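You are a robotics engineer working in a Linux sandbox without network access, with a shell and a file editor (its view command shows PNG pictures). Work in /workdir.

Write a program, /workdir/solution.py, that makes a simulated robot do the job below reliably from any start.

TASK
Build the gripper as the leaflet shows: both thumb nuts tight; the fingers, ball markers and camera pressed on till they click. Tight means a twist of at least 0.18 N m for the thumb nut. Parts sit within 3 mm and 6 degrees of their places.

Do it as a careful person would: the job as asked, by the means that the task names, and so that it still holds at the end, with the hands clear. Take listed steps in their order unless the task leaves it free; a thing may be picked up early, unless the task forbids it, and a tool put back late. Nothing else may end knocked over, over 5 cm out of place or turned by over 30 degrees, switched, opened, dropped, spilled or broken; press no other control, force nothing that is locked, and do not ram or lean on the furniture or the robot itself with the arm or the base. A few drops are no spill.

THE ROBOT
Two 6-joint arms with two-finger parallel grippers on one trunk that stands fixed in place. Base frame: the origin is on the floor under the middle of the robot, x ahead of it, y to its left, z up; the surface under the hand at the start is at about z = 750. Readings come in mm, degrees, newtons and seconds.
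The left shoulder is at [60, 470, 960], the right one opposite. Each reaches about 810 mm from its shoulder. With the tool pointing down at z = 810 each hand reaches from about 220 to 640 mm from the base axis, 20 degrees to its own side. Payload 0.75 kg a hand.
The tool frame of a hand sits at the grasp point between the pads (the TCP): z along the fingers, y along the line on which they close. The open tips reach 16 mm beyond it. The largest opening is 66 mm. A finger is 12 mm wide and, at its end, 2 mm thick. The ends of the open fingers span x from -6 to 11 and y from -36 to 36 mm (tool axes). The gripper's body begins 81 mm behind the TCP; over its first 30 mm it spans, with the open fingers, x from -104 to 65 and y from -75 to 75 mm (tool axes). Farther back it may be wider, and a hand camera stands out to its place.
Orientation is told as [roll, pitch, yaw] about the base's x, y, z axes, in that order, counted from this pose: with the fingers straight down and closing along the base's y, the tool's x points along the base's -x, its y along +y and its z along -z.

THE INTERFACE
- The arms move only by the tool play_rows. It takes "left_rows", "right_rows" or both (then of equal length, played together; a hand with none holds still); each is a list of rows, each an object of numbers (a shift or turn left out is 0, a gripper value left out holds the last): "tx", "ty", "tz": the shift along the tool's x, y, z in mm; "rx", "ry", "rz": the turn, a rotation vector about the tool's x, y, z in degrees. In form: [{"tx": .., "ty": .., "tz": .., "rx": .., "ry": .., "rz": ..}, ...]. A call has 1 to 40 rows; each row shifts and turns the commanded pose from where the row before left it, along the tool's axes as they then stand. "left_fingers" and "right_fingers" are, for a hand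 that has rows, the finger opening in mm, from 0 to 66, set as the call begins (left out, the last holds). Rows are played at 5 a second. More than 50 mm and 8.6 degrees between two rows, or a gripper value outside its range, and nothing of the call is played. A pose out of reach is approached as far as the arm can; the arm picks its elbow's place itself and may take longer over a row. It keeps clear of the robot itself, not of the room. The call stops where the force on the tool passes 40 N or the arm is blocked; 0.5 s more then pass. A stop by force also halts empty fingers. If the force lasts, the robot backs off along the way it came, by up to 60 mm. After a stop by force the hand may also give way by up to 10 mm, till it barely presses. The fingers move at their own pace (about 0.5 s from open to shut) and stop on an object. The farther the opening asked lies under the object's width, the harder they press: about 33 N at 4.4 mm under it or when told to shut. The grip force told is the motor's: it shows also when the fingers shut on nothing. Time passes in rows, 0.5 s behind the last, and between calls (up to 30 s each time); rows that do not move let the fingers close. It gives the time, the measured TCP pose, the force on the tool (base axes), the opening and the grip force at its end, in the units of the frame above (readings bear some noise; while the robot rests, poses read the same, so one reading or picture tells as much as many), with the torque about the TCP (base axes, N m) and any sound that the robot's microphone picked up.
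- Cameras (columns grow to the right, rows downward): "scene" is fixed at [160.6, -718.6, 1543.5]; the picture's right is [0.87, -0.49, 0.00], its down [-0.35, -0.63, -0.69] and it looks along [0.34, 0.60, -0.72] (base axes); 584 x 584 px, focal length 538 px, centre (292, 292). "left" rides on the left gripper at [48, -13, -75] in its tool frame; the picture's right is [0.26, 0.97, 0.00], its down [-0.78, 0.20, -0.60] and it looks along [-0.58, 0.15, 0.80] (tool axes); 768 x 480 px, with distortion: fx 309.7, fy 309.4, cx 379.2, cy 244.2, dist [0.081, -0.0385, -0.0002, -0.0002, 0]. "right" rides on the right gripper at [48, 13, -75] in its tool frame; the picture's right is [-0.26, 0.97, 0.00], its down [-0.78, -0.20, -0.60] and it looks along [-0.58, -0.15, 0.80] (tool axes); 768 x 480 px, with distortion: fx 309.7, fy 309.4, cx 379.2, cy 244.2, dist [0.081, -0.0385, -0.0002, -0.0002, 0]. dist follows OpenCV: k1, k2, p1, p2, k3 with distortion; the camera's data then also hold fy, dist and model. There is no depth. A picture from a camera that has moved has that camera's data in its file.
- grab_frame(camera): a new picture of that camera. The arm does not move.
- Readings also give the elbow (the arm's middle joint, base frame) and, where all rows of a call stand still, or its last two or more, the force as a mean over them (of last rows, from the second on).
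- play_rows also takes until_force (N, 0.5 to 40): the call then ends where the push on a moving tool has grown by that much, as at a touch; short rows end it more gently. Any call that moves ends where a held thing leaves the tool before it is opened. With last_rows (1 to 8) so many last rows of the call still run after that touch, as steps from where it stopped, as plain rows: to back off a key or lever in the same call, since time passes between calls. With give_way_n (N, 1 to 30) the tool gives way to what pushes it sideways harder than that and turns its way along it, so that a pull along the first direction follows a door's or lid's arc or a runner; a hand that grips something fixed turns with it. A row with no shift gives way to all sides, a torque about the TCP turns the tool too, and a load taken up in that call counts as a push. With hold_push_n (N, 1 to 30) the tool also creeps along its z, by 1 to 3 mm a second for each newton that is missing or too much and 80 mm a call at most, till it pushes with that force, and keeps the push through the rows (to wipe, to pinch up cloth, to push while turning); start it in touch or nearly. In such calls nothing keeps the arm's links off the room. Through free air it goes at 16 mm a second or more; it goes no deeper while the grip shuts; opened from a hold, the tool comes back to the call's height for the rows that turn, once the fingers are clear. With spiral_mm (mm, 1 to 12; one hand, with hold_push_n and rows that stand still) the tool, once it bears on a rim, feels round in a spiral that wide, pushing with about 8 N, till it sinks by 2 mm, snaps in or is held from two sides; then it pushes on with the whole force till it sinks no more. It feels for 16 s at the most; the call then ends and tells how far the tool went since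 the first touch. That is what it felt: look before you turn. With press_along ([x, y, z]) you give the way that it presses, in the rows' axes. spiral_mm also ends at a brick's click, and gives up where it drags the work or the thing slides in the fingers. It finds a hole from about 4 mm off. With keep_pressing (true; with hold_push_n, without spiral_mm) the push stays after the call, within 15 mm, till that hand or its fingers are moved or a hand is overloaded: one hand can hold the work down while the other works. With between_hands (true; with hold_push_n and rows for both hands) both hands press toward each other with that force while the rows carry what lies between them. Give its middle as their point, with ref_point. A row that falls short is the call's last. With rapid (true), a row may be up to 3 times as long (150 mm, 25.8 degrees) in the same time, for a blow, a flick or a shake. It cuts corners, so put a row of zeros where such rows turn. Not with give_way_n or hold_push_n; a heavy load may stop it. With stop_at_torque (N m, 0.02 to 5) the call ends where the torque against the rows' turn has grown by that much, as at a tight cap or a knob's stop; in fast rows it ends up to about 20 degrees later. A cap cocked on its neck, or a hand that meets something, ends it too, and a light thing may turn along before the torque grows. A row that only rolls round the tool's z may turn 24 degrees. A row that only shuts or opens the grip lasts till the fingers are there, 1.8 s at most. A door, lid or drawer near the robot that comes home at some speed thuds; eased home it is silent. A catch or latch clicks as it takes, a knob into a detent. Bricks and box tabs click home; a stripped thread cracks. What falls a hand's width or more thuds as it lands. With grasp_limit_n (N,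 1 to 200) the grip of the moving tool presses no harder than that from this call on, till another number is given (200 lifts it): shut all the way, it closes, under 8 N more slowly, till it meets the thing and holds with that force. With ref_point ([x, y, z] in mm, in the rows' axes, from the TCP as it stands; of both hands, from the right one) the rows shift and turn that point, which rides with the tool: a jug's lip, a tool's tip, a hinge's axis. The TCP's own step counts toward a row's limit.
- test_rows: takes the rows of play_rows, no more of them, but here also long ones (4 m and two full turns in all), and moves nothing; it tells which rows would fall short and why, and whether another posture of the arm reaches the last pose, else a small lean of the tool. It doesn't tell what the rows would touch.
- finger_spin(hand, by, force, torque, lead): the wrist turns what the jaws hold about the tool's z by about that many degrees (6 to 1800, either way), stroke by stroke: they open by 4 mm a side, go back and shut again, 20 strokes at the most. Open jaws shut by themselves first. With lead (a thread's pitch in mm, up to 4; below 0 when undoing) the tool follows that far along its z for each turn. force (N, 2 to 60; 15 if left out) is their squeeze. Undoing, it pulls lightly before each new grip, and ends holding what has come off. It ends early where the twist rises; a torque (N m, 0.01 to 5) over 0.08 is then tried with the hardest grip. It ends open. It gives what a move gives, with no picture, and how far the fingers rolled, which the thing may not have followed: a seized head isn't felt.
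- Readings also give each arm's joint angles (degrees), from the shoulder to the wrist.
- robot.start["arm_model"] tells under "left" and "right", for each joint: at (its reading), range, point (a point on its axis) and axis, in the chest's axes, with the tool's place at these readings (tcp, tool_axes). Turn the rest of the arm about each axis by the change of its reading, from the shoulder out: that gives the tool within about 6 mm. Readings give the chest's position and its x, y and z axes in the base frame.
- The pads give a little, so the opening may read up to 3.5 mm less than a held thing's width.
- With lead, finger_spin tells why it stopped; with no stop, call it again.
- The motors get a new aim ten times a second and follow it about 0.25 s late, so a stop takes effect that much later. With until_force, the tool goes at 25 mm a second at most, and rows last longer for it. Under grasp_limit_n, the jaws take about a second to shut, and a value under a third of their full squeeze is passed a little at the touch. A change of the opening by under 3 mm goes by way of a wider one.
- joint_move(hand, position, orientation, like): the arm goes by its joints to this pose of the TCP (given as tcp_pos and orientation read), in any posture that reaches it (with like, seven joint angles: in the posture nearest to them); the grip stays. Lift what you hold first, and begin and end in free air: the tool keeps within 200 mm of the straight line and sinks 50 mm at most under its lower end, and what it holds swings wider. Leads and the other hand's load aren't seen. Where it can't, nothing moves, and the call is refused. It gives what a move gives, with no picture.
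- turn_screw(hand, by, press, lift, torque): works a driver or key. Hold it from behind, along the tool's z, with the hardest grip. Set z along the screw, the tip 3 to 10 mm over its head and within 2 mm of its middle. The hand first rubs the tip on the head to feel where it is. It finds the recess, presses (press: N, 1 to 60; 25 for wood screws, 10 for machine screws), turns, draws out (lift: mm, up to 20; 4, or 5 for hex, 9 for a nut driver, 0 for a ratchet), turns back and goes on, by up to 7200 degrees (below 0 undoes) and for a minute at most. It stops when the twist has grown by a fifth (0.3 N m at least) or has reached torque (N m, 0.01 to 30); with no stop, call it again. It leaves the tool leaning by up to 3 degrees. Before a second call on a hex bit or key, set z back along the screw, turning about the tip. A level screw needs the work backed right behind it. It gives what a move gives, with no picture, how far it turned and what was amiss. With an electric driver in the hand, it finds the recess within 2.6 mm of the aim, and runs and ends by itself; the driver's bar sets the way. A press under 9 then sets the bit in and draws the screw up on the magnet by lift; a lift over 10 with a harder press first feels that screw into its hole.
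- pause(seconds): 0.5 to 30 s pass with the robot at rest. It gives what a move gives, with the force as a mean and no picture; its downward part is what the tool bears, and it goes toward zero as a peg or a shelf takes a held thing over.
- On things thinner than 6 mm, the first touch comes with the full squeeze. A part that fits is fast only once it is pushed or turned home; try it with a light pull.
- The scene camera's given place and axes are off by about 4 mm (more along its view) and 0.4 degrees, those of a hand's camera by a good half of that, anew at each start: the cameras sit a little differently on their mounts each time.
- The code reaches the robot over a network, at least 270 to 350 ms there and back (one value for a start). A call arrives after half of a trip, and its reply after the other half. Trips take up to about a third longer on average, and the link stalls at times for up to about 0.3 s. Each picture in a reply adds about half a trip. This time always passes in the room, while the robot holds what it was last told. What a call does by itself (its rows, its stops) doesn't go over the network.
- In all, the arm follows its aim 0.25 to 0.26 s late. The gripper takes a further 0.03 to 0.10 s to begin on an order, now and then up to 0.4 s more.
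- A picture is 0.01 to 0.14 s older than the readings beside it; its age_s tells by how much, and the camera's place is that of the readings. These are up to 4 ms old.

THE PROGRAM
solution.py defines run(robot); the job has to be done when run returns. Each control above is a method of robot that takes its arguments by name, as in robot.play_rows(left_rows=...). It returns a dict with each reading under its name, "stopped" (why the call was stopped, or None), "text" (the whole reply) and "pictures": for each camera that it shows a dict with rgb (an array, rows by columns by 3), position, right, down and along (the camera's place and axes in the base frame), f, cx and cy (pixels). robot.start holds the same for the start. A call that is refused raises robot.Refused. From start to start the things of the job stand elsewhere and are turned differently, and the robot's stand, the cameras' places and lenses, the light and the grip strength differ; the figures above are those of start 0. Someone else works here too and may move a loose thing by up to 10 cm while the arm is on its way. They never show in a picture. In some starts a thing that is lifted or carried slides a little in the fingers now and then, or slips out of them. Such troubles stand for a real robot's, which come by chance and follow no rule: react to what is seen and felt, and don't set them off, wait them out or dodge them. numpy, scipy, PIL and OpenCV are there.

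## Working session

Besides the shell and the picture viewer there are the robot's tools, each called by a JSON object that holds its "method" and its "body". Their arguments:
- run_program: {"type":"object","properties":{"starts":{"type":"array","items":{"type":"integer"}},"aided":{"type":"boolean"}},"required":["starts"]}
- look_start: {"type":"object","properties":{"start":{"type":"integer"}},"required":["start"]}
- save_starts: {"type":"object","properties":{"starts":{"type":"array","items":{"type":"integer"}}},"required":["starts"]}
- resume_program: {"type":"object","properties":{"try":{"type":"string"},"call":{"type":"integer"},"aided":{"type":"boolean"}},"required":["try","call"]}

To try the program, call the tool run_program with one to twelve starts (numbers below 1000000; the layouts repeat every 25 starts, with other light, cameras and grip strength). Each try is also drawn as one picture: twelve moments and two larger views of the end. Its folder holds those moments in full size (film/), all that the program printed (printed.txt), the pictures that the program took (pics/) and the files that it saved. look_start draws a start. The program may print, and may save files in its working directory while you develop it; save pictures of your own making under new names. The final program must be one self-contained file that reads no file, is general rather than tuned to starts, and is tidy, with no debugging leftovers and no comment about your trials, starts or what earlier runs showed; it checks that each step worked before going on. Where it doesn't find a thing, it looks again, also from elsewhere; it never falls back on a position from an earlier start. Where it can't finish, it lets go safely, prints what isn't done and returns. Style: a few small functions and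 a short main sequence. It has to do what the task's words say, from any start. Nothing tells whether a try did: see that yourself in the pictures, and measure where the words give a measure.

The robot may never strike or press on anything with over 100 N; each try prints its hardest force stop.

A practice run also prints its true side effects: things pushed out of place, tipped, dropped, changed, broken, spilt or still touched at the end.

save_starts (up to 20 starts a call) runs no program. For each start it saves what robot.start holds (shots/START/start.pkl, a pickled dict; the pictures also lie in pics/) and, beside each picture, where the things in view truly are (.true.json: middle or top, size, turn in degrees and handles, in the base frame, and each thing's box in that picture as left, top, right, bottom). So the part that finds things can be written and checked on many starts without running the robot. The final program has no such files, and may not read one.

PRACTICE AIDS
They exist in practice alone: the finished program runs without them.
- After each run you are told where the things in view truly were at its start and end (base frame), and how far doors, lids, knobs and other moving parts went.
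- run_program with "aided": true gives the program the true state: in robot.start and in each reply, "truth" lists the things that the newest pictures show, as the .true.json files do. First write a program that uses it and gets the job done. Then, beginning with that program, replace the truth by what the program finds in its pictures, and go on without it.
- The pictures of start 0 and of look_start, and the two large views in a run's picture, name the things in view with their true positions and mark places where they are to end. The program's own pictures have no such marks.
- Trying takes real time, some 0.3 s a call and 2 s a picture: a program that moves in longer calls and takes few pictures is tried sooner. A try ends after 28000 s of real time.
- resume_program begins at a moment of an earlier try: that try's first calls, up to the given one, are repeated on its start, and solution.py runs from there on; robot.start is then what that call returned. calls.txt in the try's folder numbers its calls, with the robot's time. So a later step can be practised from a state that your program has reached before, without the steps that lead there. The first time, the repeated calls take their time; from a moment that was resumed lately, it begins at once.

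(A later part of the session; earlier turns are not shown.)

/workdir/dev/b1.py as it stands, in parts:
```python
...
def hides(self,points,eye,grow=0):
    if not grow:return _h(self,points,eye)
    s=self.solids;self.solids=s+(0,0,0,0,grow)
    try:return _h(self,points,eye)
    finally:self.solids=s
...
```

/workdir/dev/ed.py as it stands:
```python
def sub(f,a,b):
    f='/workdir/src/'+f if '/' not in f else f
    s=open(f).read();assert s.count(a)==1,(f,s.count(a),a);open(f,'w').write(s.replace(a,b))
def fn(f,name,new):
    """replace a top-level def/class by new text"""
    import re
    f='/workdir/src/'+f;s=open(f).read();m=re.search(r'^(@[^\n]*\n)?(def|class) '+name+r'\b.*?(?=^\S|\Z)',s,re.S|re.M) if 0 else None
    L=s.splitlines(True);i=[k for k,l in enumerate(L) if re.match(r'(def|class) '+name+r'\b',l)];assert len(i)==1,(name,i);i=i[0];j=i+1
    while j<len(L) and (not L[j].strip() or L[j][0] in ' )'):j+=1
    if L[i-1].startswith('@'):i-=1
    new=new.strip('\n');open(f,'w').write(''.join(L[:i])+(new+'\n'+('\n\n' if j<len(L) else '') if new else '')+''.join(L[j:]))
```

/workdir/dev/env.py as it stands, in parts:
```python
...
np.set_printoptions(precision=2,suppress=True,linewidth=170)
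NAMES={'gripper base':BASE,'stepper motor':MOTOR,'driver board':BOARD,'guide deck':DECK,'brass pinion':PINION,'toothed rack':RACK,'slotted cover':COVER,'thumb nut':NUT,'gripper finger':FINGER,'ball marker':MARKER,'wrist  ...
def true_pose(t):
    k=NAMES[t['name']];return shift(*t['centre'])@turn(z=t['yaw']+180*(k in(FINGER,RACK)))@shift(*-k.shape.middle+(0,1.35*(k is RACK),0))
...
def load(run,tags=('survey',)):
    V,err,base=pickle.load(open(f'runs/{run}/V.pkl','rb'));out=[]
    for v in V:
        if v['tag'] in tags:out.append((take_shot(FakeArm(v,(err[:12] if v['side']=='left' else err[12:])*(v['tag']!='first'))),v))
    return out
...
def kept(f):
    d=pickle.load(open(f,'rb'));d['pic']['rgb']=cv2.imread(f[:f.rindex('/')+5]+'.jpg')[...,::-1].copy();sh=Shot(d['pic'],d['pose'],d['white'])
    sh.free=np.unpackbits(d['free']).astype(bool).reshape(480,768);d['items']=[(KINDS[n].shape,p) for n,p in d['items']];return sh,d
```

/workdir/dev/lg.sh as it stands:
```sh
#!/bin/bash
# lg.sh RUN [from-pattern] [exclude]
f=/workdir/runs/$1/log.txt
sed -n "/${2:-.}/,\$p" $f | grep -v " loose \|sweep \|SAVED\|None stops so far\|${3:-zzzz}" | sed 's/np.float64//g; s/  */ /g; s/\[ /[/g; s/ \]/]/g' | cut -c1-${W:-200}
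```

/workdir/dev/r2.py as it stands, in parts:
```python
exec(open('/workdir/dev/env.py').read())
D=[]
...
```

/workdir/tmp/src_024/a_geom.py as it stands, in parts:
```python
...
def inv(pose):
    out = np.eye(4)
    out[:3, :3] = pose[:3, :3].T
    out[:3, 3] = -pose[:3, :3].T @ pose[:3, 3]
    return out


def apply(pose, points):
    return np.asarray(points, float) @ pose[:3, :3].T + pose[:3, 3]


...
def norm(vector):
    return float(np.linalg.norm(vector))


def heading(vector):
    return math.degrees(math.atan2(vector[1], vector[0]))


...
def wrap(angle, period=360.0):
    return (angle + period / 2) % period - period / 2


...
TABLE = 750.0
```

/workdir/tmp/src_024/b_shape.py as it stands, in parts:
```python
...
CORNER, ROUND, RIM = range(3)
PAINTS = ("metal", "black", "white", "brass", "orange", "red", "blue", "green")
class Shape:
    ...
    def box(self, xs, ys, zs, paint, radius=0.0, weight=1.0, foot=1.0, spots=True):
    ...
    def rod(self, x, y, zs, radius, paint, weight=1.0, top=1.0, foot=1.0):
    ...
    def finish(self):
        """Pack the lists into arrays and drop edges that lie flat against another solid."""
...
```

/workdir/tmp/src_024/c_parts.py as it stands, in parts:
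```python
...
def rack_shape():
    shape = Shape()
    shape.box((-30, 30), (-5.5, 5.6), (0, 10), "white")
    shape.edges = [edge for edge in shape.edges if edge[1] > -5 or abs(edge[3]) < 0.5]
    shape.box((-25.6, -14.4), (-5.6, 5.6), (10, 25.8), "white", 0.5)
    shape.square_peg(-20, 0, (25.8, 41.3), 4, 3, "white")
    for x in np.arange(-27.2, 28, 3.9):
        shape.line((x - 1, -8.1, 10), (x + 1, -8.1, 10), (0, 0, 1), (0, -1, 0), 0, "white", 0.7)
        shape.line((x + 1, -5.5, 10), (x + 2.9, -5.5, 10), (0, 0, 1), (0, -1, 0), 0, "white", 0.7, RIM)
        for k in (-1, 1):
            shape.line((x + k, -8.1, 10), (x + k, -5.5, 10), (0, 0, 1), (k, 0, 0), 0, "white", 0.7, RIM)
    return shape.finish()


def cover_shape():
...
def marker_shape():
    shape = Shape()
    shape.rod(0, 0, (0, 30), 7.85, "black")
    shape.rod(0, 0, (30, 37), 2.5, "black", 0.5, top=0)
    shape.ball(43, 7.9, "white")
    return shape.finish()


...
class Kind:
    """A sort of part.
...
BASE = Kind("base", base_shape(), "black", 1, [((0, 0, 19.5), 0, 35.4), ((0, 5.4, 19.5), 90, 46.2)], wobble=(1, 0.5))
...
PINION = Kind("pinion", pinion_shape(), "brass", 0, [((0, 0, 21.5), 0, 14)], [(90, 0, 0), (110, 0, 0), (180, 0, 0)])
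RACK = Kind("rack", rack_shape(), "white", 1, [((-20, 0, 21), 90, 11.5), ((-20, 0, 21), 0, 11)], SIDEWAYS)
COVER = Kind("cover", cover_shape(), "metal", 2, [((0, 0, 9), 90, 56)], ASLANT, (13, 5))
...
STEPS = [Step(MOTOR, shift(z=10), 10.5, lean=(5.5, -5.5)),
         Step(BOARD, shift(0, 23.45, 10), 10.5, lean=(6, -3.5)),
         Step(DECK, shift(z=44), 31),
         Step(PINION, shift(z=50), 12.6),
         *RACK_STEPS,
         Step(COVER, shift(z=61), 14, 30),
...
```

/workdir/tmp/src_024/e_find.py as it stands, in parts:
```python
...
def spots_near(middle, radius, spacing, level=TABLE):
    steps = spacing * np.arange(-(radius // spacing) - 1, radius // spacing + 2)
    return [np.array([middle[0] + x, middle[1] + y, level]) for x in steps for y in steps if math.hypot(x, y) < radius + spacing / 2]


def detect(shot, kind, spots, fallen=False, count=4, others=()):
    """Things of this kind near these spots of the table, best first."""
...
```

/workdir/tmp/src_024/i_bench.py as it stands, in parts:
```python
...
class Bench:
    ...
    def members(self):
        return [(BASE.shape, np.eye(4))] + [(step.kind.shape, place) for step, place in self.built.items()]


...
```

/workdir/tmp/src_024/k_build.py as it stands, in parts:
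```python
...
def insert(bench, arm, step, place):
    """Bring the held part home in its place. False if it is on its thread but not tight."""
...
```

```bash
cd /workdir; W=170 dev/lg.sh 024_start5 "===== 5" "creep\| load \|line \| base " | sed '/===== 6/q' | cut -d'|' -f2- | head -24; echo; W=150 dev/lg.sh 024_start21 "===== 9" "creep\|line \| base " | cut -d'|' -f2- | sed -n '14,75p'; echo; W=150 dev/lg.sh 024_start16 "^84[0-9]*|\|^[0-9]*|85[0-9] " "creep" | sed -n '/at grasp/,/put/p' | head -20
```

```text
653 ===== 5 rack wall 833
653 plans [((5.3), 5, 'right', -10, 11.5, 31.5, [700.0, -409.0, 769.0], np.True_)]
660 refit rack [(0.42), (0.41)] [1.4 -1.01 -0.45 -0.14 0.12 -0.1] True off 6
660 TROUBLE rack it is not where it was
682 refit rack [(0.5), (0.48)] [0.61 0.2 -2.4 -0.19 0.24 2.58] True off 7
694 refit rack [(0.1), (0.41)] [29.15 -3.93 4.1 57.75 -79.88 -86.02] False off 112
716 refit rack [(0.44), (0.42)] [1.04 -0.55 1.44 -0.44 0.31 -0.88] True off 6
843 refit rack [(0.12), (0.41)] [38.34 -9.36 46.18 22.73 -17.49 161.88] False off 646
851 refit rack [(0.02), (0.29)] [-24.84 -4.97 5. -99.09 2.39 10.01] True off 641
878 plans []
878 TROUBLE rack there is no way to take it
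884 refit rack [(0.08), (0.24)] [-22.03 8.63 37.61 -4.25 -163.09 38.87] False off 1066
893 refit rack [(0.18), (0.3)] [-32.52 14.16 36.64 -8.48 -120.13 123.7] True off 1014
899 refit rack [(0.36), (0.49)] [66.06 -12.83 44.86 1.97 -84.69 -0.18] False off 593
912 refit rack [(0.1), (0.32)] [22.85 34.91 93.83 -105.05 51.79 48.49] True off 244
918 refit rack [(0.17), (0.38)] [10.13 6. 25.82 -47.86 -15.37 -164.97] False off 115
1013 refit rack [(0.49), (0.48)] [0.42 -0.6 -0.73 -0.79 0.27 -1.15] True off 6
1052 refit rack [(0.11), (0.44)] [48.48 -8.24 47.34 16.9 -10.96 168.8] False off 577
1067 refit rack [(0.19), (0.28)] [-29.09 7.54 29.17 16.46 -148.93 37.67] False off 701
1106 refit rack [(0.55), (0.51)] [2.41 0.26 -0.11 -0.79 0.12 -0.74] True off 6
1106 plans [((5.5), 5, 'right', -10, 11.5, 31.5, [702.0, -409.0, 769.0], np.True_)]
1112 refit rack [(0.46), (0.45)] [-0.47 0.25 0.07 0.12 0.21 1.3] True off 6
1122 refit rack [(0.48), (0.4)] [0.44 0.06 -0.99 0.74 -0.02 -0.34] True off 6
1130 at grasp [1.47 1.2 3. -0.31 0.46 -0.02] gap 9.9 11.5

1500 load finger [0.61, 0.61] [0.01 0.03 0.04 -0.09 0.03 -0.03] gap 15.1
1500 at [0.71 -0.78 9.01 -0.22 -0.07 0.22]
1503 lowered [-0.09 1.23 0.5 0.26 0.16 0.18] [-1.3, -1.1, 4.3] False
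1503 load finger [0.59, 0.59] [0.01 -0. -0.02 0.01 0. 0.02] gap 15.1
1503 height 0.6
1506 > play_rows None heard: snap
1506 bear 5 0 [1.26 0.18 -0.52 -0.08 -0.23 -0.69] [-3.2, -6.6, 10.0] True
1506 height -0.5
1512 seat finger 0.56 [0.48 -1.63 -1.92 0.12 -0.47 0.59] TRUE [1.2 -4. 0.5] yaw 1 tilt 5
1512 ===== 10 finger wall 2073
1512 plans [((14.6), None, 'right', 50, 19.4, 39.4, [785.0, -397.0, 781.0], np.True_)]
1524 refit finger [(0.77)] [0.61 0.78 -2.43 -0.32 -0.11 -0.76] True off 9
1531 refit finger [(0.75)] [-0.43 -0.16 -0.44 -0.19 -0.1 0.13] True off 8
1536 at grasp [-1.73 -1.12 0.87 0.02 -0.06 0.31] gap 20.6 19.4
1538 load finger [0.36, 0.59, 0.67] [0.43 0.35 0.49 9.92 0.07 -7.88] gap 20.6
1552 load finger [0.63] [-0.09 0.03 -0.02 -0.02 -0.07 0.09] gap 20.5
1560 put [0.59 0.01 -0.79 -0.1 -0.11 0.15]
1564 plans [((0.1), 9, 'right', 0, 16, 36, [275.0, -253.0, 781.0], np.True_)]
1570 seat rack 0.66 [-0.22 -0.67 0.35 0.54 0.42 0.79] TRUE [-0. 0.8 -0.1] yaw 1 tilt 0
1576 refit finger [(0.76)] [-0.99 0.04 0.33 -0.05 0.48 -1.56] True off 4
1582 refit finger [(0.71)] [-0.22 -0.13 0.03 -0.15 0.37 -0.31] True off 4
1588 at grasp [-0.39 -0.99 1.81 0.16 -0.02 -0.05] gap 15.1 16
1591 load finger [0.68] [0.29 0.34 -0.33 0.34 -0.54 -0.1] gap 15.1
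1596 load finger [0.67] [0.2 -0.02 0.61 0.34 3.18 0.51] gap 15.1
1602 load finger [0.68] [-0.01 -0. 0.03 -0.01 0.51 0.13] gap 15.1
1605 peck [-0.17 0.14 7.07 -0.06 -0.12 0.05] [1.1, 0.5, 2.9] False
1605 load finger [0.69] [-0.04 -0.04 -0.01 0.04 0.21 -0.03] gap 15.1
1605 at [-0.33 0.15 7. 0.19 -0.09 0.12]
1607 > play_rows None heard: snap
1607 lowered [-0.84 -0.51 -0.17 -0.51 0.08 0.16] [0.2, -0.4, 5.6] True
1607 height -0.2
1613 seat finger 0.85 [-0.21 -1.56 0.67 3.56 0.31 -0.35] TRUE [-0.1 -3.8 0.5] yaw 0 tilt 5
1620 seat finger 0.66 [-0.36 -1.18 1.26 4.47 -0.21 -0.] TRUE [-0.1 -3.8 0.5] yaw 0 tilt 5
1625 seat finger 0.81 [0.28 -1.01 1.22 3.48 -0.21 0.51] TRUE [-0.1 -3.8 0.5] yaw 0 tilt 5
1625 TROUBLE finger it does not sit in its place
1638 plans [((0.5), 9, 'right', 0, 14.3, 34.3, [279.0, -71.0, 858.0], np.True_)]
1654 refit finger [(0.79)] [-0.16 -0.25 1.06 -0.06 0.25 0.36] True off 2
1661 refit finger [(0.74)] [0.24 -0.11 0.73 -0.81 0.07 -0.42] True off 2
1666 at grasp [-0.22 -0.1 0.52 0.02 -0.06 0.34] gap 13.4 14.3
1667 lowered [-0.88 -0.72 0.87 -0.06 -0.09 -0.45] [6.4, 7.9, 0.5] False
1667 load finger [0.63] [0.04 0.23 0.52 -0.35 0.69 -0.31] gap 13.4
1667 height 0.5
1670 bear 5 0 [-0.64 0.87 0.29 -0.33 0.37 0.4] [0.0, -0.3, 2.9] False
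1670 load finger [0.64] [-0.16 0.04 0.29 -0.01 0.12 -0.19] gap 13.4
1670 height 0.2
1676 bear 5 2.5 [0.74 0.79 -0.01 0.1 0.05 -0.27] [4.3, 6.9, 8.1] False
1676 load finger [0.64] [-0.18 0. 0.21 0.26 0.35 -0.1] gap 13.3
1676 height -0.0
1679 bear 9 0 [0.5 1.01 -0.04 -0.43 -0.12 0.34] [2.7, 5.5, 11.9] False
1680 load finger [0.64] [-0.05 -0.01 0.1 0.05 0.11 0.08] gap 13.3
1680 height -0.0
1683 bear 14 0 [-0.15 0.46 -0.64 0.02 0.12 0.28] [-3.9, -6.6, 19.1] False
1684 load finger [0.63] [-0.01 0.01 -0.07 0.26 0.5 0.26] gap 13.3
1684 height -0.2
1687 > play_rows None heard: pop
1688 load finger [0.67] [0.01 0.03 -0.05 0.03 -0.06 0.31] gap 13.3
1691 load finger [0.62, 0.62] [0.02 -0.01 -0.03 0.03 -0.03 0.13] gap 13.3
1695 peck [1.78 0.66 14.68 -0.04 -0.51 0.26] [0.6, 3.0, 10.9] False
1698 peck [0.38 -1.65 14.8 -0.15 -0.31 -0.05] [0.6, 1.7, 11.6] False
1700 peck [0.17 -1.39 14.26 -0.37 -0.22 -0.24] [2.9, 3.2, 11.2] False
1700 load finger [0.65] [0.1 0.02 -0.2 0.46 0.87 -0.08] gap 13.3
1700 at [-0.14 -0.54 14.7 0.46 0.1 -0.15]

113|320 at grasp [-1.11 -0.42 0.82 0.1 0.04 0.31] gap 46.0 46.2
118|335 settle right 0.82 [-0.1 -0.49 0.22 -0.09 -0.66 0.33]
118|335 base plan []
118|335 ===== 0 motor wall 456
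118|335 plans [((1.8), 0, 'left', 0, 28, 48, [448.0, 133.0, 776.0], np.True_)]
121|347 refit motor [(0.61), (0.61)] [0.05 -0.51 0.1 1.14 0.12 -1.17] True off 9
124|351 refit motor [(0.6), (0.59)] [-0.19 0.1 -1.45 0.66 0.34 -0.25] True off 9
126|357 at grasp [0.14 0.58 0.03 -0.46 0.17 0.93] gap 27.6 28
128|359 load motor [0.73] [-0.35 1.34 0.01 0.91 0.5 0.04] gap 27.6
130|367 load motor [0.68] [-0.04 -0.08 0.1 0.36 0.01 -0.14] gap 27.6
130|367 base left 0.75 [-0.06 -1.06 1.23 0.05 -0.45 -0.4] 5.7
130|367 line 2.89 [-1.78 -0.19 -9.41 0.4 0.16 0.06]
133|372 load motor [0.56, 0.59] [-0. -0.15 1.22 0.19 1.27 0.45] gap 27.6
133|372 base left 0.72 [0.08 -0.28 0.3 0.06 -0.24 -0.03] 1.3
133|372 line 1.21 [-1.51 -1.15 2.68 0.49 1.46 0.19]
136|377 load motor [0.59, 0.62] [-0.13 -0.15 0.5 0.25 0.3 0.14] gap 27.6
136|377 base left 0.73 [-0.34 0.14 0.16 0.04 -0.12 -0.02] 0.4
136|377 line 2.5 [-1.21 -2.89 5.25 0.31 0.31 0.12]
139|383 load motor [0.67] [-0.23 0.16 0.57 -0.37 -0.58 -0.12] gap 27.6
139|383 base left 0.75 [0.22 0.1 0.23 0.09 -0.09 0.01] 0.5
```

```bash
cd /workdir; python - <<'EOF'
import sys;sys.path.insert(0,'dev')
from ed import *
sub('c_parts.py','shape.box((-30, 30), (-5.5, 5.6), (0, 10), "white")','shape.box((-30, 30), (-5.5, 5.6), (0, 10), "white", foot=0.4)')
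sub('c_parts.py','''(k, 0, 0), 0, "white", 0.7, RIM)
    return shape.finish()''','''(k, 0, 0), 0, "white", 0.7, RIM)
    shape.finish()
    shape.spots[shape.spots[:, 5] == 0, 6] = PAINTS.index("metal")  # its sides lie in the shade
    return shape''')
sub('c_parts.py','shape.rod(0, 0, (0, 30), 7.85, "black")','shape.rod(0, 0, (0, 30), 7.85, "black", foot=0.3)')
sub('c_parts.py','[((-20, 0, 21), 90, 11.5), ((-20, 0, 21), 0, 11)]','[((-20, 0, 22.5), 90, 11.5), ((-20, 0, 22.5), 0, 11)]')
EOF
cat > dev/b2.py <<'EOF'
exec(open('/workdir/dev/env.py').read())
import random,copy
def joined(members):
    whole, edges, spots, solids = copy.copy(members[0][0]), [], [], []
    for shape, pose in members:
        rotation = pose[:3, :3].T
        edges.append(np.c_[apply(pose, shape.edges[:, :3]), (shape.edges[:, 3:12].reshape(-1, 3) @ rotation).reshape(-1, 9), shape.edges[:, 12:]])
        spots.append(np.c_[apply(pose, shape.spots[:, :3]), shape.spots[:, 3:6] @ rotation, shape.spots[:, 6]])
        ways = shape.solids[..., :3] @ rotation
        solids.append(np.dstack([ways, shape.solids[..., 3] + ways @ pose[:3, 3], shape.solids[..., 4]]))
    whole.edges, whole.spots, whole.solids = map(np.concatenate, (edges, spots, solids))
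    whole.edges = whole.edges[~np.all([whole.hides(whole.edges[:, :3], np.array([x, y, 300])) for x in (-120, 120) for y in (-120, 120)], 0)]
    return whole
random.seed(2);fs=glob.glob('runs/024_*/k/*_sweep.pkl');random.shuffle(fs);n=0
for f in fs:
    d=pickle.load(open(f,'rb'));T=d['truth'] or [];B=[t for t in T if t['name']=='gripper base']
    if not B or int(f.split('/')[-1][:4])<200:continue
    P=true_pose(B[0]);c=apply(inv(d['pose']),P[:3,3])
    if c[2]<200 or abs(c[0]/c[2])>.6 or not -.55<c[1]/c[2]<.2:continue
    S=[pickle.load(open(g,'rb')) for g in glob.glob(f[:f.index('/k/')]+'/state_*.pkl')];S=max([s for s in S if s['calls']<=int(f.split('/')[-1][:4])],key=lambda s:s['calls'])
    built={STEPS[i]:p for i,p in S['built']};sh,d=kept(f);r=[]
    top=max((s for s in built if s.kind.long),key=STEPS.index,default=None)
    if top is None:continue
    M=[(BASE.shape,np.eye(4))]+[(s.kind.shape,p) for s,p in built.items()];mid=P[:3,3]+(30,-25,0)
    for kind,place in((top.kind,built[top]),(Kind('base',joined(M),'black',1,[],wobble=(1,.5)),np.eye(4))):
        t0=time.time();D=detect(sh,kind,spots_near(mid,170,80,TABLE+place[2,3]-kind.wobble[0]*(kind.name!='base')),count=2)[:2]
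        r.append([(round(t.score,2),round(norm((t.pose@inv(place)-P)[:2,3])),round(wrap(heading(t.pose[:3,0])-B[0]['yaw'],180))) for t in D]+[round(time.time()-t0)])
    print(f[9:-15],len(built),round(c[2]),*r,flush=True);n+=1
    if n==16:break
EOF
time python dev/b2.py | sed 's/np.float64//g'
```

```text
start8/k/0585 6 446 [((0.7), 7, 0), ((0.66), 28, -2), 1] [((0.61), 9, 0), 7]
start18/k/0452 7 326 [((0.45), 276, 62), ((0.29), 279, -76), 1] [((0.14), 291, 81), ((0.14), 58, 12), 5]
start8/k/0666 6 285 [((0.24), 67, 0), ((0.16), 94, -89), 1] [((0.11), 84, -13), 5]
start13/k/0517 6 220 [((0.27), 40, 1), ((0.18), 14, 27), 1] [((0.17), 5, 5), 3]
start3/k/0316 4 362 [((0.63), 3, 2), ((0.24), 27, -2), 1] [((0.67), 1, 1), ((0.12), 247, -53), 4]
start8/k/0653 6 313 [((0.77), 5, 0), ((0.42), 218, -88), 1] [((0.71), 4, 0), 6]
start5/k/0369 5 348 [((0.1), 71, 4), 1] [((0.15), 300, 50), ((0.12), 253, 66), 4]
start18/k/0437 7 273 [((0.3), 155, -38), ((0.29), 94, -35), 1] [((0.2), 18, 3), 6]
start13/k/0539 6 302 [((0.8), 5, 1), ((0.27), 103, -88), 1] [((0.73), 5, 0), 4]
start18/k/0435 7 305 [((0.48), 4, -7), ((0.32), 65, -39), 1] [((0.51), 7, -1), 6]
start18/k/0624 7 304 [((0.28), 277, -76), ((0.28), 278, -38), 1] [((0.15), 273, -27), ((0.13), 304, 75), 5]
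start13/k/0533 6 251 [((0.29), 136, 2), ((0.24), 187, 4), 1] [((0.15), 75, 57), 4]
start13/k/0615 6 242 [((0.81), 4, 1), ((0.32), 231, 37), 1] [((0.62), 4, 0), ((0.17), 288, 2), 5]
start13/k/0545 6 340 [((0.49), 270, -46), ((0.32), 246, 7), 1] [((0.17), 243, 5), ((0.15), 106, 0), 4]
start3/k/0310 4 320 [((0.81), 1, 1), 1] [((0.82), 1, 1), 4]
start13/k/0543 6 294 [((0.54), 41, 1), ((0.27), 119, 5), 1] [((0.15), 17, -5), ((0.12), 106, 4), 3]
real	1m28.066s
user	2m28.218s
sys	0m0.358s
```

```bash
cd /workdir; wc -l src/*.py; cat src/k_build.py
```

```text
    86 src/a_geom.py
   136 src/b_shape.py
   189 src/c_parts.py
   148 src/d_see.py
   227 src/e_find.py
   183 src/f_arm.py
    91 src/g_hand.py
   183 src/h_plan.py
   227 src/i_bench.py
   267 src/j_moves.py
   268 src/k_build.py
    41 src/l_main.py
  2046 total

# ---------------------------------------------------------------- building

PITCH, THREAD = 1.0, 6.0  # mm that a nut sinks in one turn, and in all
STROKE = 142.0            # degrees that the wrist rolls either way
TIGHT = 0.25              # N m


def key_points(kind):
    """The points of a part's underside that must come into line."""
    half = 0.9 * kind.shape.high[0] * bool(kind.turns)
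    return np.array([(-half, 0, 0), (half, 0, 0)])


def dipped(step, aside, height, share=1.0):
    """A pose of the part in its seat's axes: its first corner this far inside and above its place, with this share of its lean."""
    if step.lean is None:
        return shift(z=height)
    corner = step.kind.shape.low
    return shift(*corner + (aside, aside, height)) @ turn(*np.multiply(step.lean, share)) @ shift(*-corner)


def line_up(bench, arm, step, place):
    """Bring the held part over its place, just clear of it. Gives the seat's pose."""
    go(bench, arm, bench.gauge.base @ place @ dipped(step, 2, step.rise + 16) @ inv(arm.load.pose))
    for k in range(4):
        seat = base_in(bench, arm, check_load(arm)) @ place
        goal, points = seat @ dipped(step, 2, step.rise + 4) @ inv(arm.load.pose), apply(arm.load.pose, key_points(step.kind))
        log("  line", round(miss(arm, goal, points), 2), twist(inv(goal) @ arm.pose))  #LOG
        if k == 3 or k and miss(arm, goal, points) < 0.6 + 0.4 * k and gap_between(arm.pose, goal)[0] < 3:
            return seat
        creep(arm, goal, (0, 0, -1), points, 0.8, 2)


def sight_seat(bench, arm, place, seat):
    """Measure the held part and the base anew. Gives the seat's pose."""
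    shot = take_shot(arm)
    measure_load(arm, shot)
    base = measure_base(bench, arm, shot)
    return seat if base is None else base @ place


def height_over(arm, seat):
    """How far the higher end of the held part is above its seat."""
    return apply(inv(seat) @ arm.pose @ arm.load.pose, key_points(arm.load.kind))[:, 2].max()


def bear(arm, seat, force, radius=0.0):
    """Press the held part toward its seat with about this force, circling out to this radius, and ease off again."""
    off, long = twist(inv(seat) @ arm.pose @ arm.load.pose), arm.load.kind.long
    level = shift(z=off[2]) @ turn(*off[3:5] * long * bool(radius))
    radii = [radius * min(1, k / 14) for k in range(22 if radius else 5)] + [0]
    circle = [shift(*apply(turn(z=50 * k), (out, 0, 0))) @ turn(z=0.7 * out * long * math.sin(1.4 * k)) for k, out in enumerate(radii)]
    extra = np.outer(np.minimum(1, np.arange(1, len(circle) + 1) / 4), give(arm.side, arm.q, seat[:3, 3], np.array([0, 0, -force])))
    arm.follow([joints_for(arm.side, seat @ pose @ level @ inv(arm.load.pose)) for pose in circle], extra=extra)
    log("  bear", force, radius, twist(inv(seat) @ arm.pose @ arm.load.pose), arm.reply[arm.side + "_force"], arm.clicked)  #LOG
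    if force > 5:
        arm.play([arm.command - extra[-1] * share for share in (0.5, 0.9)] if not arm.astray else [arm.command])


def lean_in(arm, step, seat):
    """Start the held part into its pocket: one corner first, then against the walls, then upright."""
    stops = [(2, step.depth - 5, 1), (-2.5, step.depth - 6, 1), (-2.5, step.depth - 7, 0), (0, 1, 0)]
    poses = [arm.pose] + [seat @ dipped(step, *stop) @ inv(arm.load.pose) for stop in stops]
    arm.follow([q for a, b in zip(poses, poses[1:]) for q in arm.line(b, 1.3, a, 2)])
    log("  entered", twist(inv(seat) @ arm.pose @ arm.load.pose), arm.reply[arm.side + "_force"], arm.clicked)  #LOG


def peck(arm, step, seat):
    """Start the held part onto its pegs with light dips, each aimed against the miss of the one before."""
    aim = seat
    for _ in range(3):
        top, bottom = (aim @ shift(z=step.depth + height) @ inv(arm.load.pose) for height in (4, -6))
        arm.follow(arm.line(top, 2.2) + arm.line(bottom, 1.8, top) + [joints_for(arm.side, bottom)])
        off = twist(inv(seat) @ arm.pose @ arm.load.pose)
        log("  peck", off, arm.reply[arm.side + "_force"], arm.clicked)  #LOG
        if height_over(arm, seat) < step.depth - 3:
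            return
        aim = aim @ shift(*-0.5 * off[:2]) @ turn(z=-0.5 * off[5])


def enter(bench, arm, step, place):
    """Start the held part into its place. Gives the seat's pose, and whether the part has begun to go in."""
    seat = line_up(bench, arm, step, place)
    if step.finish == "screw":
        arm.slide(seat @ shift(z=step.depth - 3) @ inv(arm.load.pose), 1.5)
    else:
        (lean_in if step.lean else peck)(arm, step, seat)
    for radius in (2.5, 4, 0):
        seat = sight_seat(bench, arm, place, seat)
        log("  at", twist(inv(seat) @ arm.pose @ arm.load.pose))  #LOG
        begun = arm.clicked or started(step, seat, arm.pose @ arm.load.pose, 1.4 if step.finish == "screw" else 4)
        if begun or not radius:
            return seat, begun
        bear(arm, seat, 2.5, radius)


def started(step, seat, pose, play=4.0):
    """Whether a part at this pose has begun to go into its place."""
    points = apply(inv(seat) @ pose, key_points(step.kind))
    return (pose[2, 2] > 0.95 and norm(points.mean(0)[:2]) < play
            and points[:, 2].max() < step.depth + (2 if step.finish == "screw" else -3))


def push_home(bench, arm, step, place, seat):
    """Slide the held part on as far as it goes, and press it where it has to click. True once it is home."""
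    arm.slide(seat @ shift(z=-1) @ inv(arm.load.pose), 2.5)
    log("  lowered", twist(inv(seat) @ arm.pose @ arm.load.pose), arm.reply[arm.side + "_force"], arm.clicked)  #LOG
    for force, radius in ((5, 0), (5, 2.5), (9, 0), (14, 0), (0, 0)) if step.finish else ((4, 0), (4, 2.5), (0, 0)):
        if not arm.clicked:
            seat = sight_seat(bench, arm, place, seat)
        log("  height", round(height_over(arm, seat), 1))  #LOG
        if arm.clicked or not step.finish and height_over(arm, seat) < (1.7 if force else 2.3):
            return True
        if force and (force < 6 or height_over(arm, seat) < 7):
            bear(arm, seat, force, radius)
    return False


def wrist_angle(side, q):
    """The wrist's roll, counted the way that tightens a nut."""
    return -SIDES[side] * q[5]


def roll(arm, height, angle, pace, **options):
    """Roll the wrist to this angle, by about `pace` degrees a row, with the tool at this height. False if it was stopped."""
    q = joints_for(arm.side, shift(z=height - arm.pose[2, 3]) @ arm.pose)
    count = int(abs(angle - wrist_angle(arm.side, q)) / pace) + 2
    return arm.follow([np.r_[q[:5], end] for end in np.linspace(q[5], -SIDES[arm.side] * angle, count)], **options)


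def tighten(arm, drag):
    """Turn on in small steps, bearing down so that the base stays put. True once the twist, less the wrist's drag, is enough."""
    press, twists = give(arm.side, arm.q, arm.pose[:3, 3], np.array([0, 0, -5])), [0]
    while len(twists) < 9 and min(twists[-2:]) < TIGHT:
        roll(arm, arm.pose[2, 3], wrist_angle(arm.side, arm.q) + 2.4, 8, extra=press)
        twists.append(arm.reply[arm.side + "_ft_torque"][2] - drag)
    log("  tighten", np.round(twists, 2), round(drag, 2))  #LOG
    return min(twists[-2:]) >= TIGHT


def screw_down(arm, seat):
    """Turn the held nut down its post, stroke by stroke and slowly toward the end. True once it is tight."""
    thread = np.clip(height_over(arm, seat), 0, THREAD)
    top, turned, drag, arm.load = arm.pose[2, 3], 0, 0.15, None
    for _ in range(13):
        start, height = wrist_angle(arm.side, arm.q), top - min(thread, turned / 360 * PITCH)
        quick = min(STROKE, start + (thread - 1.2) * 360 / PITCH - turned)
        free = ((quick < start + 30 or roll(arm, height, quick, 21, stop_at_torque=0.25))
                and (quick == STROKE or roll(arm, height, STROKE, 8, stop_at_torque=0.12)))
        turned += wrist_angle(arm.side, arm.q) - start
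        log("  stroke", free, round(turned), (inv(seat) @ arm.pose)[:3, 3], arm.gap, arm.reply[arm.side + "_ft_torque"])  #LOG
        if free:
            drag = float(np.clip(arm.reply[arm.side + "_ft_torque"][2], 0.05, 0.25))
        elif tighten(arm, drag):
            return True
        arm.let_go(38)
        roll(arm, top - min(thread, turned / 360 * PITCH), -STROKE, 21)
        arm.set_fingers(0)
        if abs(arm.gap - NUT.grips[0][2]) > 4:
            break
    return False


def insert(bench, arm, step, place):
    """Bring the held part home in its place. False if it is on its thread but not tight."""
    for _ in range(3 if step.kind.long else 5):
        seat, arm.clicked = bench.gauge.base @ place, False
        seat, begun = (seat, True) if started(step, seat, arm.pose @ arm.load.pose, 6) else enter(bench, arm, step, place)
        if begun and step.finish == "screw":
            return screw_down(arm, seat)
        if begun and push_home(bench, arm, step, place, seat):
            return True
        arm.slide(shift(z=step.rise + 14 - (arm.pose @ arm.load.pose - seat)[2, 3]) @ arm.pose, 5)
    raise Trouble("it does not go in")


def fit_in_place(bench, arm, shot, step, place):
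    """How well a shot shows a step's part at about this place, and its pose in the axes of that place."""
    base = base_in(bench, arm, shot)
    others = [(shape, base @ other) for shape, other in bench.members() if other is not place]
    pose, match, _ = best_fit(shot, [(step.kind.shape, np.eye(4))], belief(base @ place, 1.5, 1.5, 1.5, 1.5, 1.5, 2), others, 6)
    log("  seat", step.kind.name, round(match, 2), twist(inv(base @ place) @ pose), truth_of(step, place))  #LOG
    keep(shot, "seat", [(step.kind.shape, pose)])  #LOG
    return match * min(1, 0.35 + 0.8 * colour_match(shot, step.kind.shape, pose, others)), inv(base @ place) @ pose


def check_seat(bench, arm, step, place):
    """Look, from several sides if need be, whether a part sits in its place; count it as built only if it does."""
    bench.built[step] = place
    arm.set_fingers(66)
    for swing in (None, 40, -40):
        shot = take_shot(arm) if swing is None else look(bench, arm, apply(bench.gauge.base @ place, step.kind.shape.middle), 190, 0.6, swing)
        with contextlib.suppress(Trouble):
            match, pose = fit_in_place(bench, arm, shot, step, place) if shot else (0, None)
            if match > 0.42 and max(np.divide(Thing(step.kind, pose).off(np.eye(4)), (2.8, 5))) < 1:
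                bench.base_lost, bench.moves = False, 0
                return True
    del bench.built[step]
    bench.lost_at = apply(bench.gauge.base, place[:3, 3])
    raise Trouble("it does not sit in its place")


def preview(bench, plan, step):
    """With the hand still empty, measure what the part will hide: the base, and the sliding part that is to carry it."""
    arm = bench.arms[plan.side]
    go(bench, arm, shift(z=step.rise + 16) @ plan.goal @ plan.grasp.tool, plan.grasp.opening)
    if step.host is None:
        base_in(bench, arm, take_shot(arm))
        return
    match, pose = fit_in_place(bench, arm, take_shot(arm), step.host, bench.built[step.host])
    if match > 0.42:
        bench.built[step.host] = bench.built[step.host] @ shift(*apply(pose, step.place[:3, 3])[:2] - step.place[:2, 3])


def choose(bench, kind):
    """The best plan for a part of this kind, and its step; no step if the plan only brings the part nearer."""
    steps, plans = bench.open_steps(kind), []
    most = 0 if steps[0].finish == "screw" else 60
    for thing in locate(bench, kind):
        things = bench.things(thing)
        seats = [(0, bench.gauge.base @ bench.place_of(step) @ same) for step in steps for same in alike(kind)]
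        direct = plan_carry(thing, seats, things, 12, most)
        plans += [(direct.cost, direct, min(steps, key=lambda step: norm((bench.gauge.base @ bench.place_of(step) - direct.goal)[:3, 3])))] if direct else []
        if not direct or direct.cost > 9:
            straight = [grasp for grasp in grasps_of(kind) if grasp.pitch == 0]
            sides = [side for side in SIDES if any(strain(side, seat @ grasp.tool) < 3 for _, seat in seats for grasp in straight)]
            aside = plan_carry(thing, free_spots(bench, thing, sides or SIDES), things, 60, 150, rough=True)
            plans += [(aside.cost + 7 + 4 * bench.moves, aside, None)] if aside else []
        thing.sure = thing.sure and any(plan.thing is thing for _, plan, _ in plans)
    log("plans", [(round(c, 1), d and STEPS.index(d), p.side, p.grasp.pitch, p.grasp.width, p.grasp.opening, p.thing.middle.round().tolist(), p.thing.upright) for c, p, d in plans])  #LOG
    if not plans:
        raise Trouble("there is no way to take it")
    return min(plans, key=lambda item: item[0])[1:]


def take(bench, plan, step):
    """Take the part for a step, and leave it where it is if it has begun to go in. Gives its place on the base."""
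    arm, seat = bench.arms[plan.side], bench.gauge.base @ bench.place_of(step)
    way_round = inv(seat) @ plan.goal
    if started(step, seat, plan.thing.pose):
        grip(bench, plan)
        way_round = min(alike(step.kind), key=lambda same: gap_between(seat @ same, arm.pose @ arm.load.pose)[1])
        return bench.place_of(step) @ way_round
    if step.kind.long or step.host:
        preview(bench, plan, step)
    pick(bench, plan)
    if step.finish == "screw":  # begin with the wrist wound back
        way_round = min(alike(NUT), key=lambda same: abs(wrist_angle(arm.side, joints_for(arm.side, seat @ same @ inv(arm.load.pose))) + 90))
    return bench.place_of(step) @ way_round


def build(bench, kind):
    """Bring a part of this kind to its place, or nearer to it. True once it sits there."""
    plan, step = choose(bench, kind)
    arm = bench.arms[plan.side]
    if step is None:
        pick(bench, plan)
        put_down(bench, arm, plan.goal)
        bench.moves += 1
        return False
    place = take(bench, plan, step)
    home = insert(bench, arm, step, place)
    retreat(arm, plan.grasp.release)
    if not home:
        bench.lost_at = apply(bench.gauge.base, place[:3, 3])
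        raise Trouble("it does not get tight")
    return check_seat(bench, arm, step, place)
```

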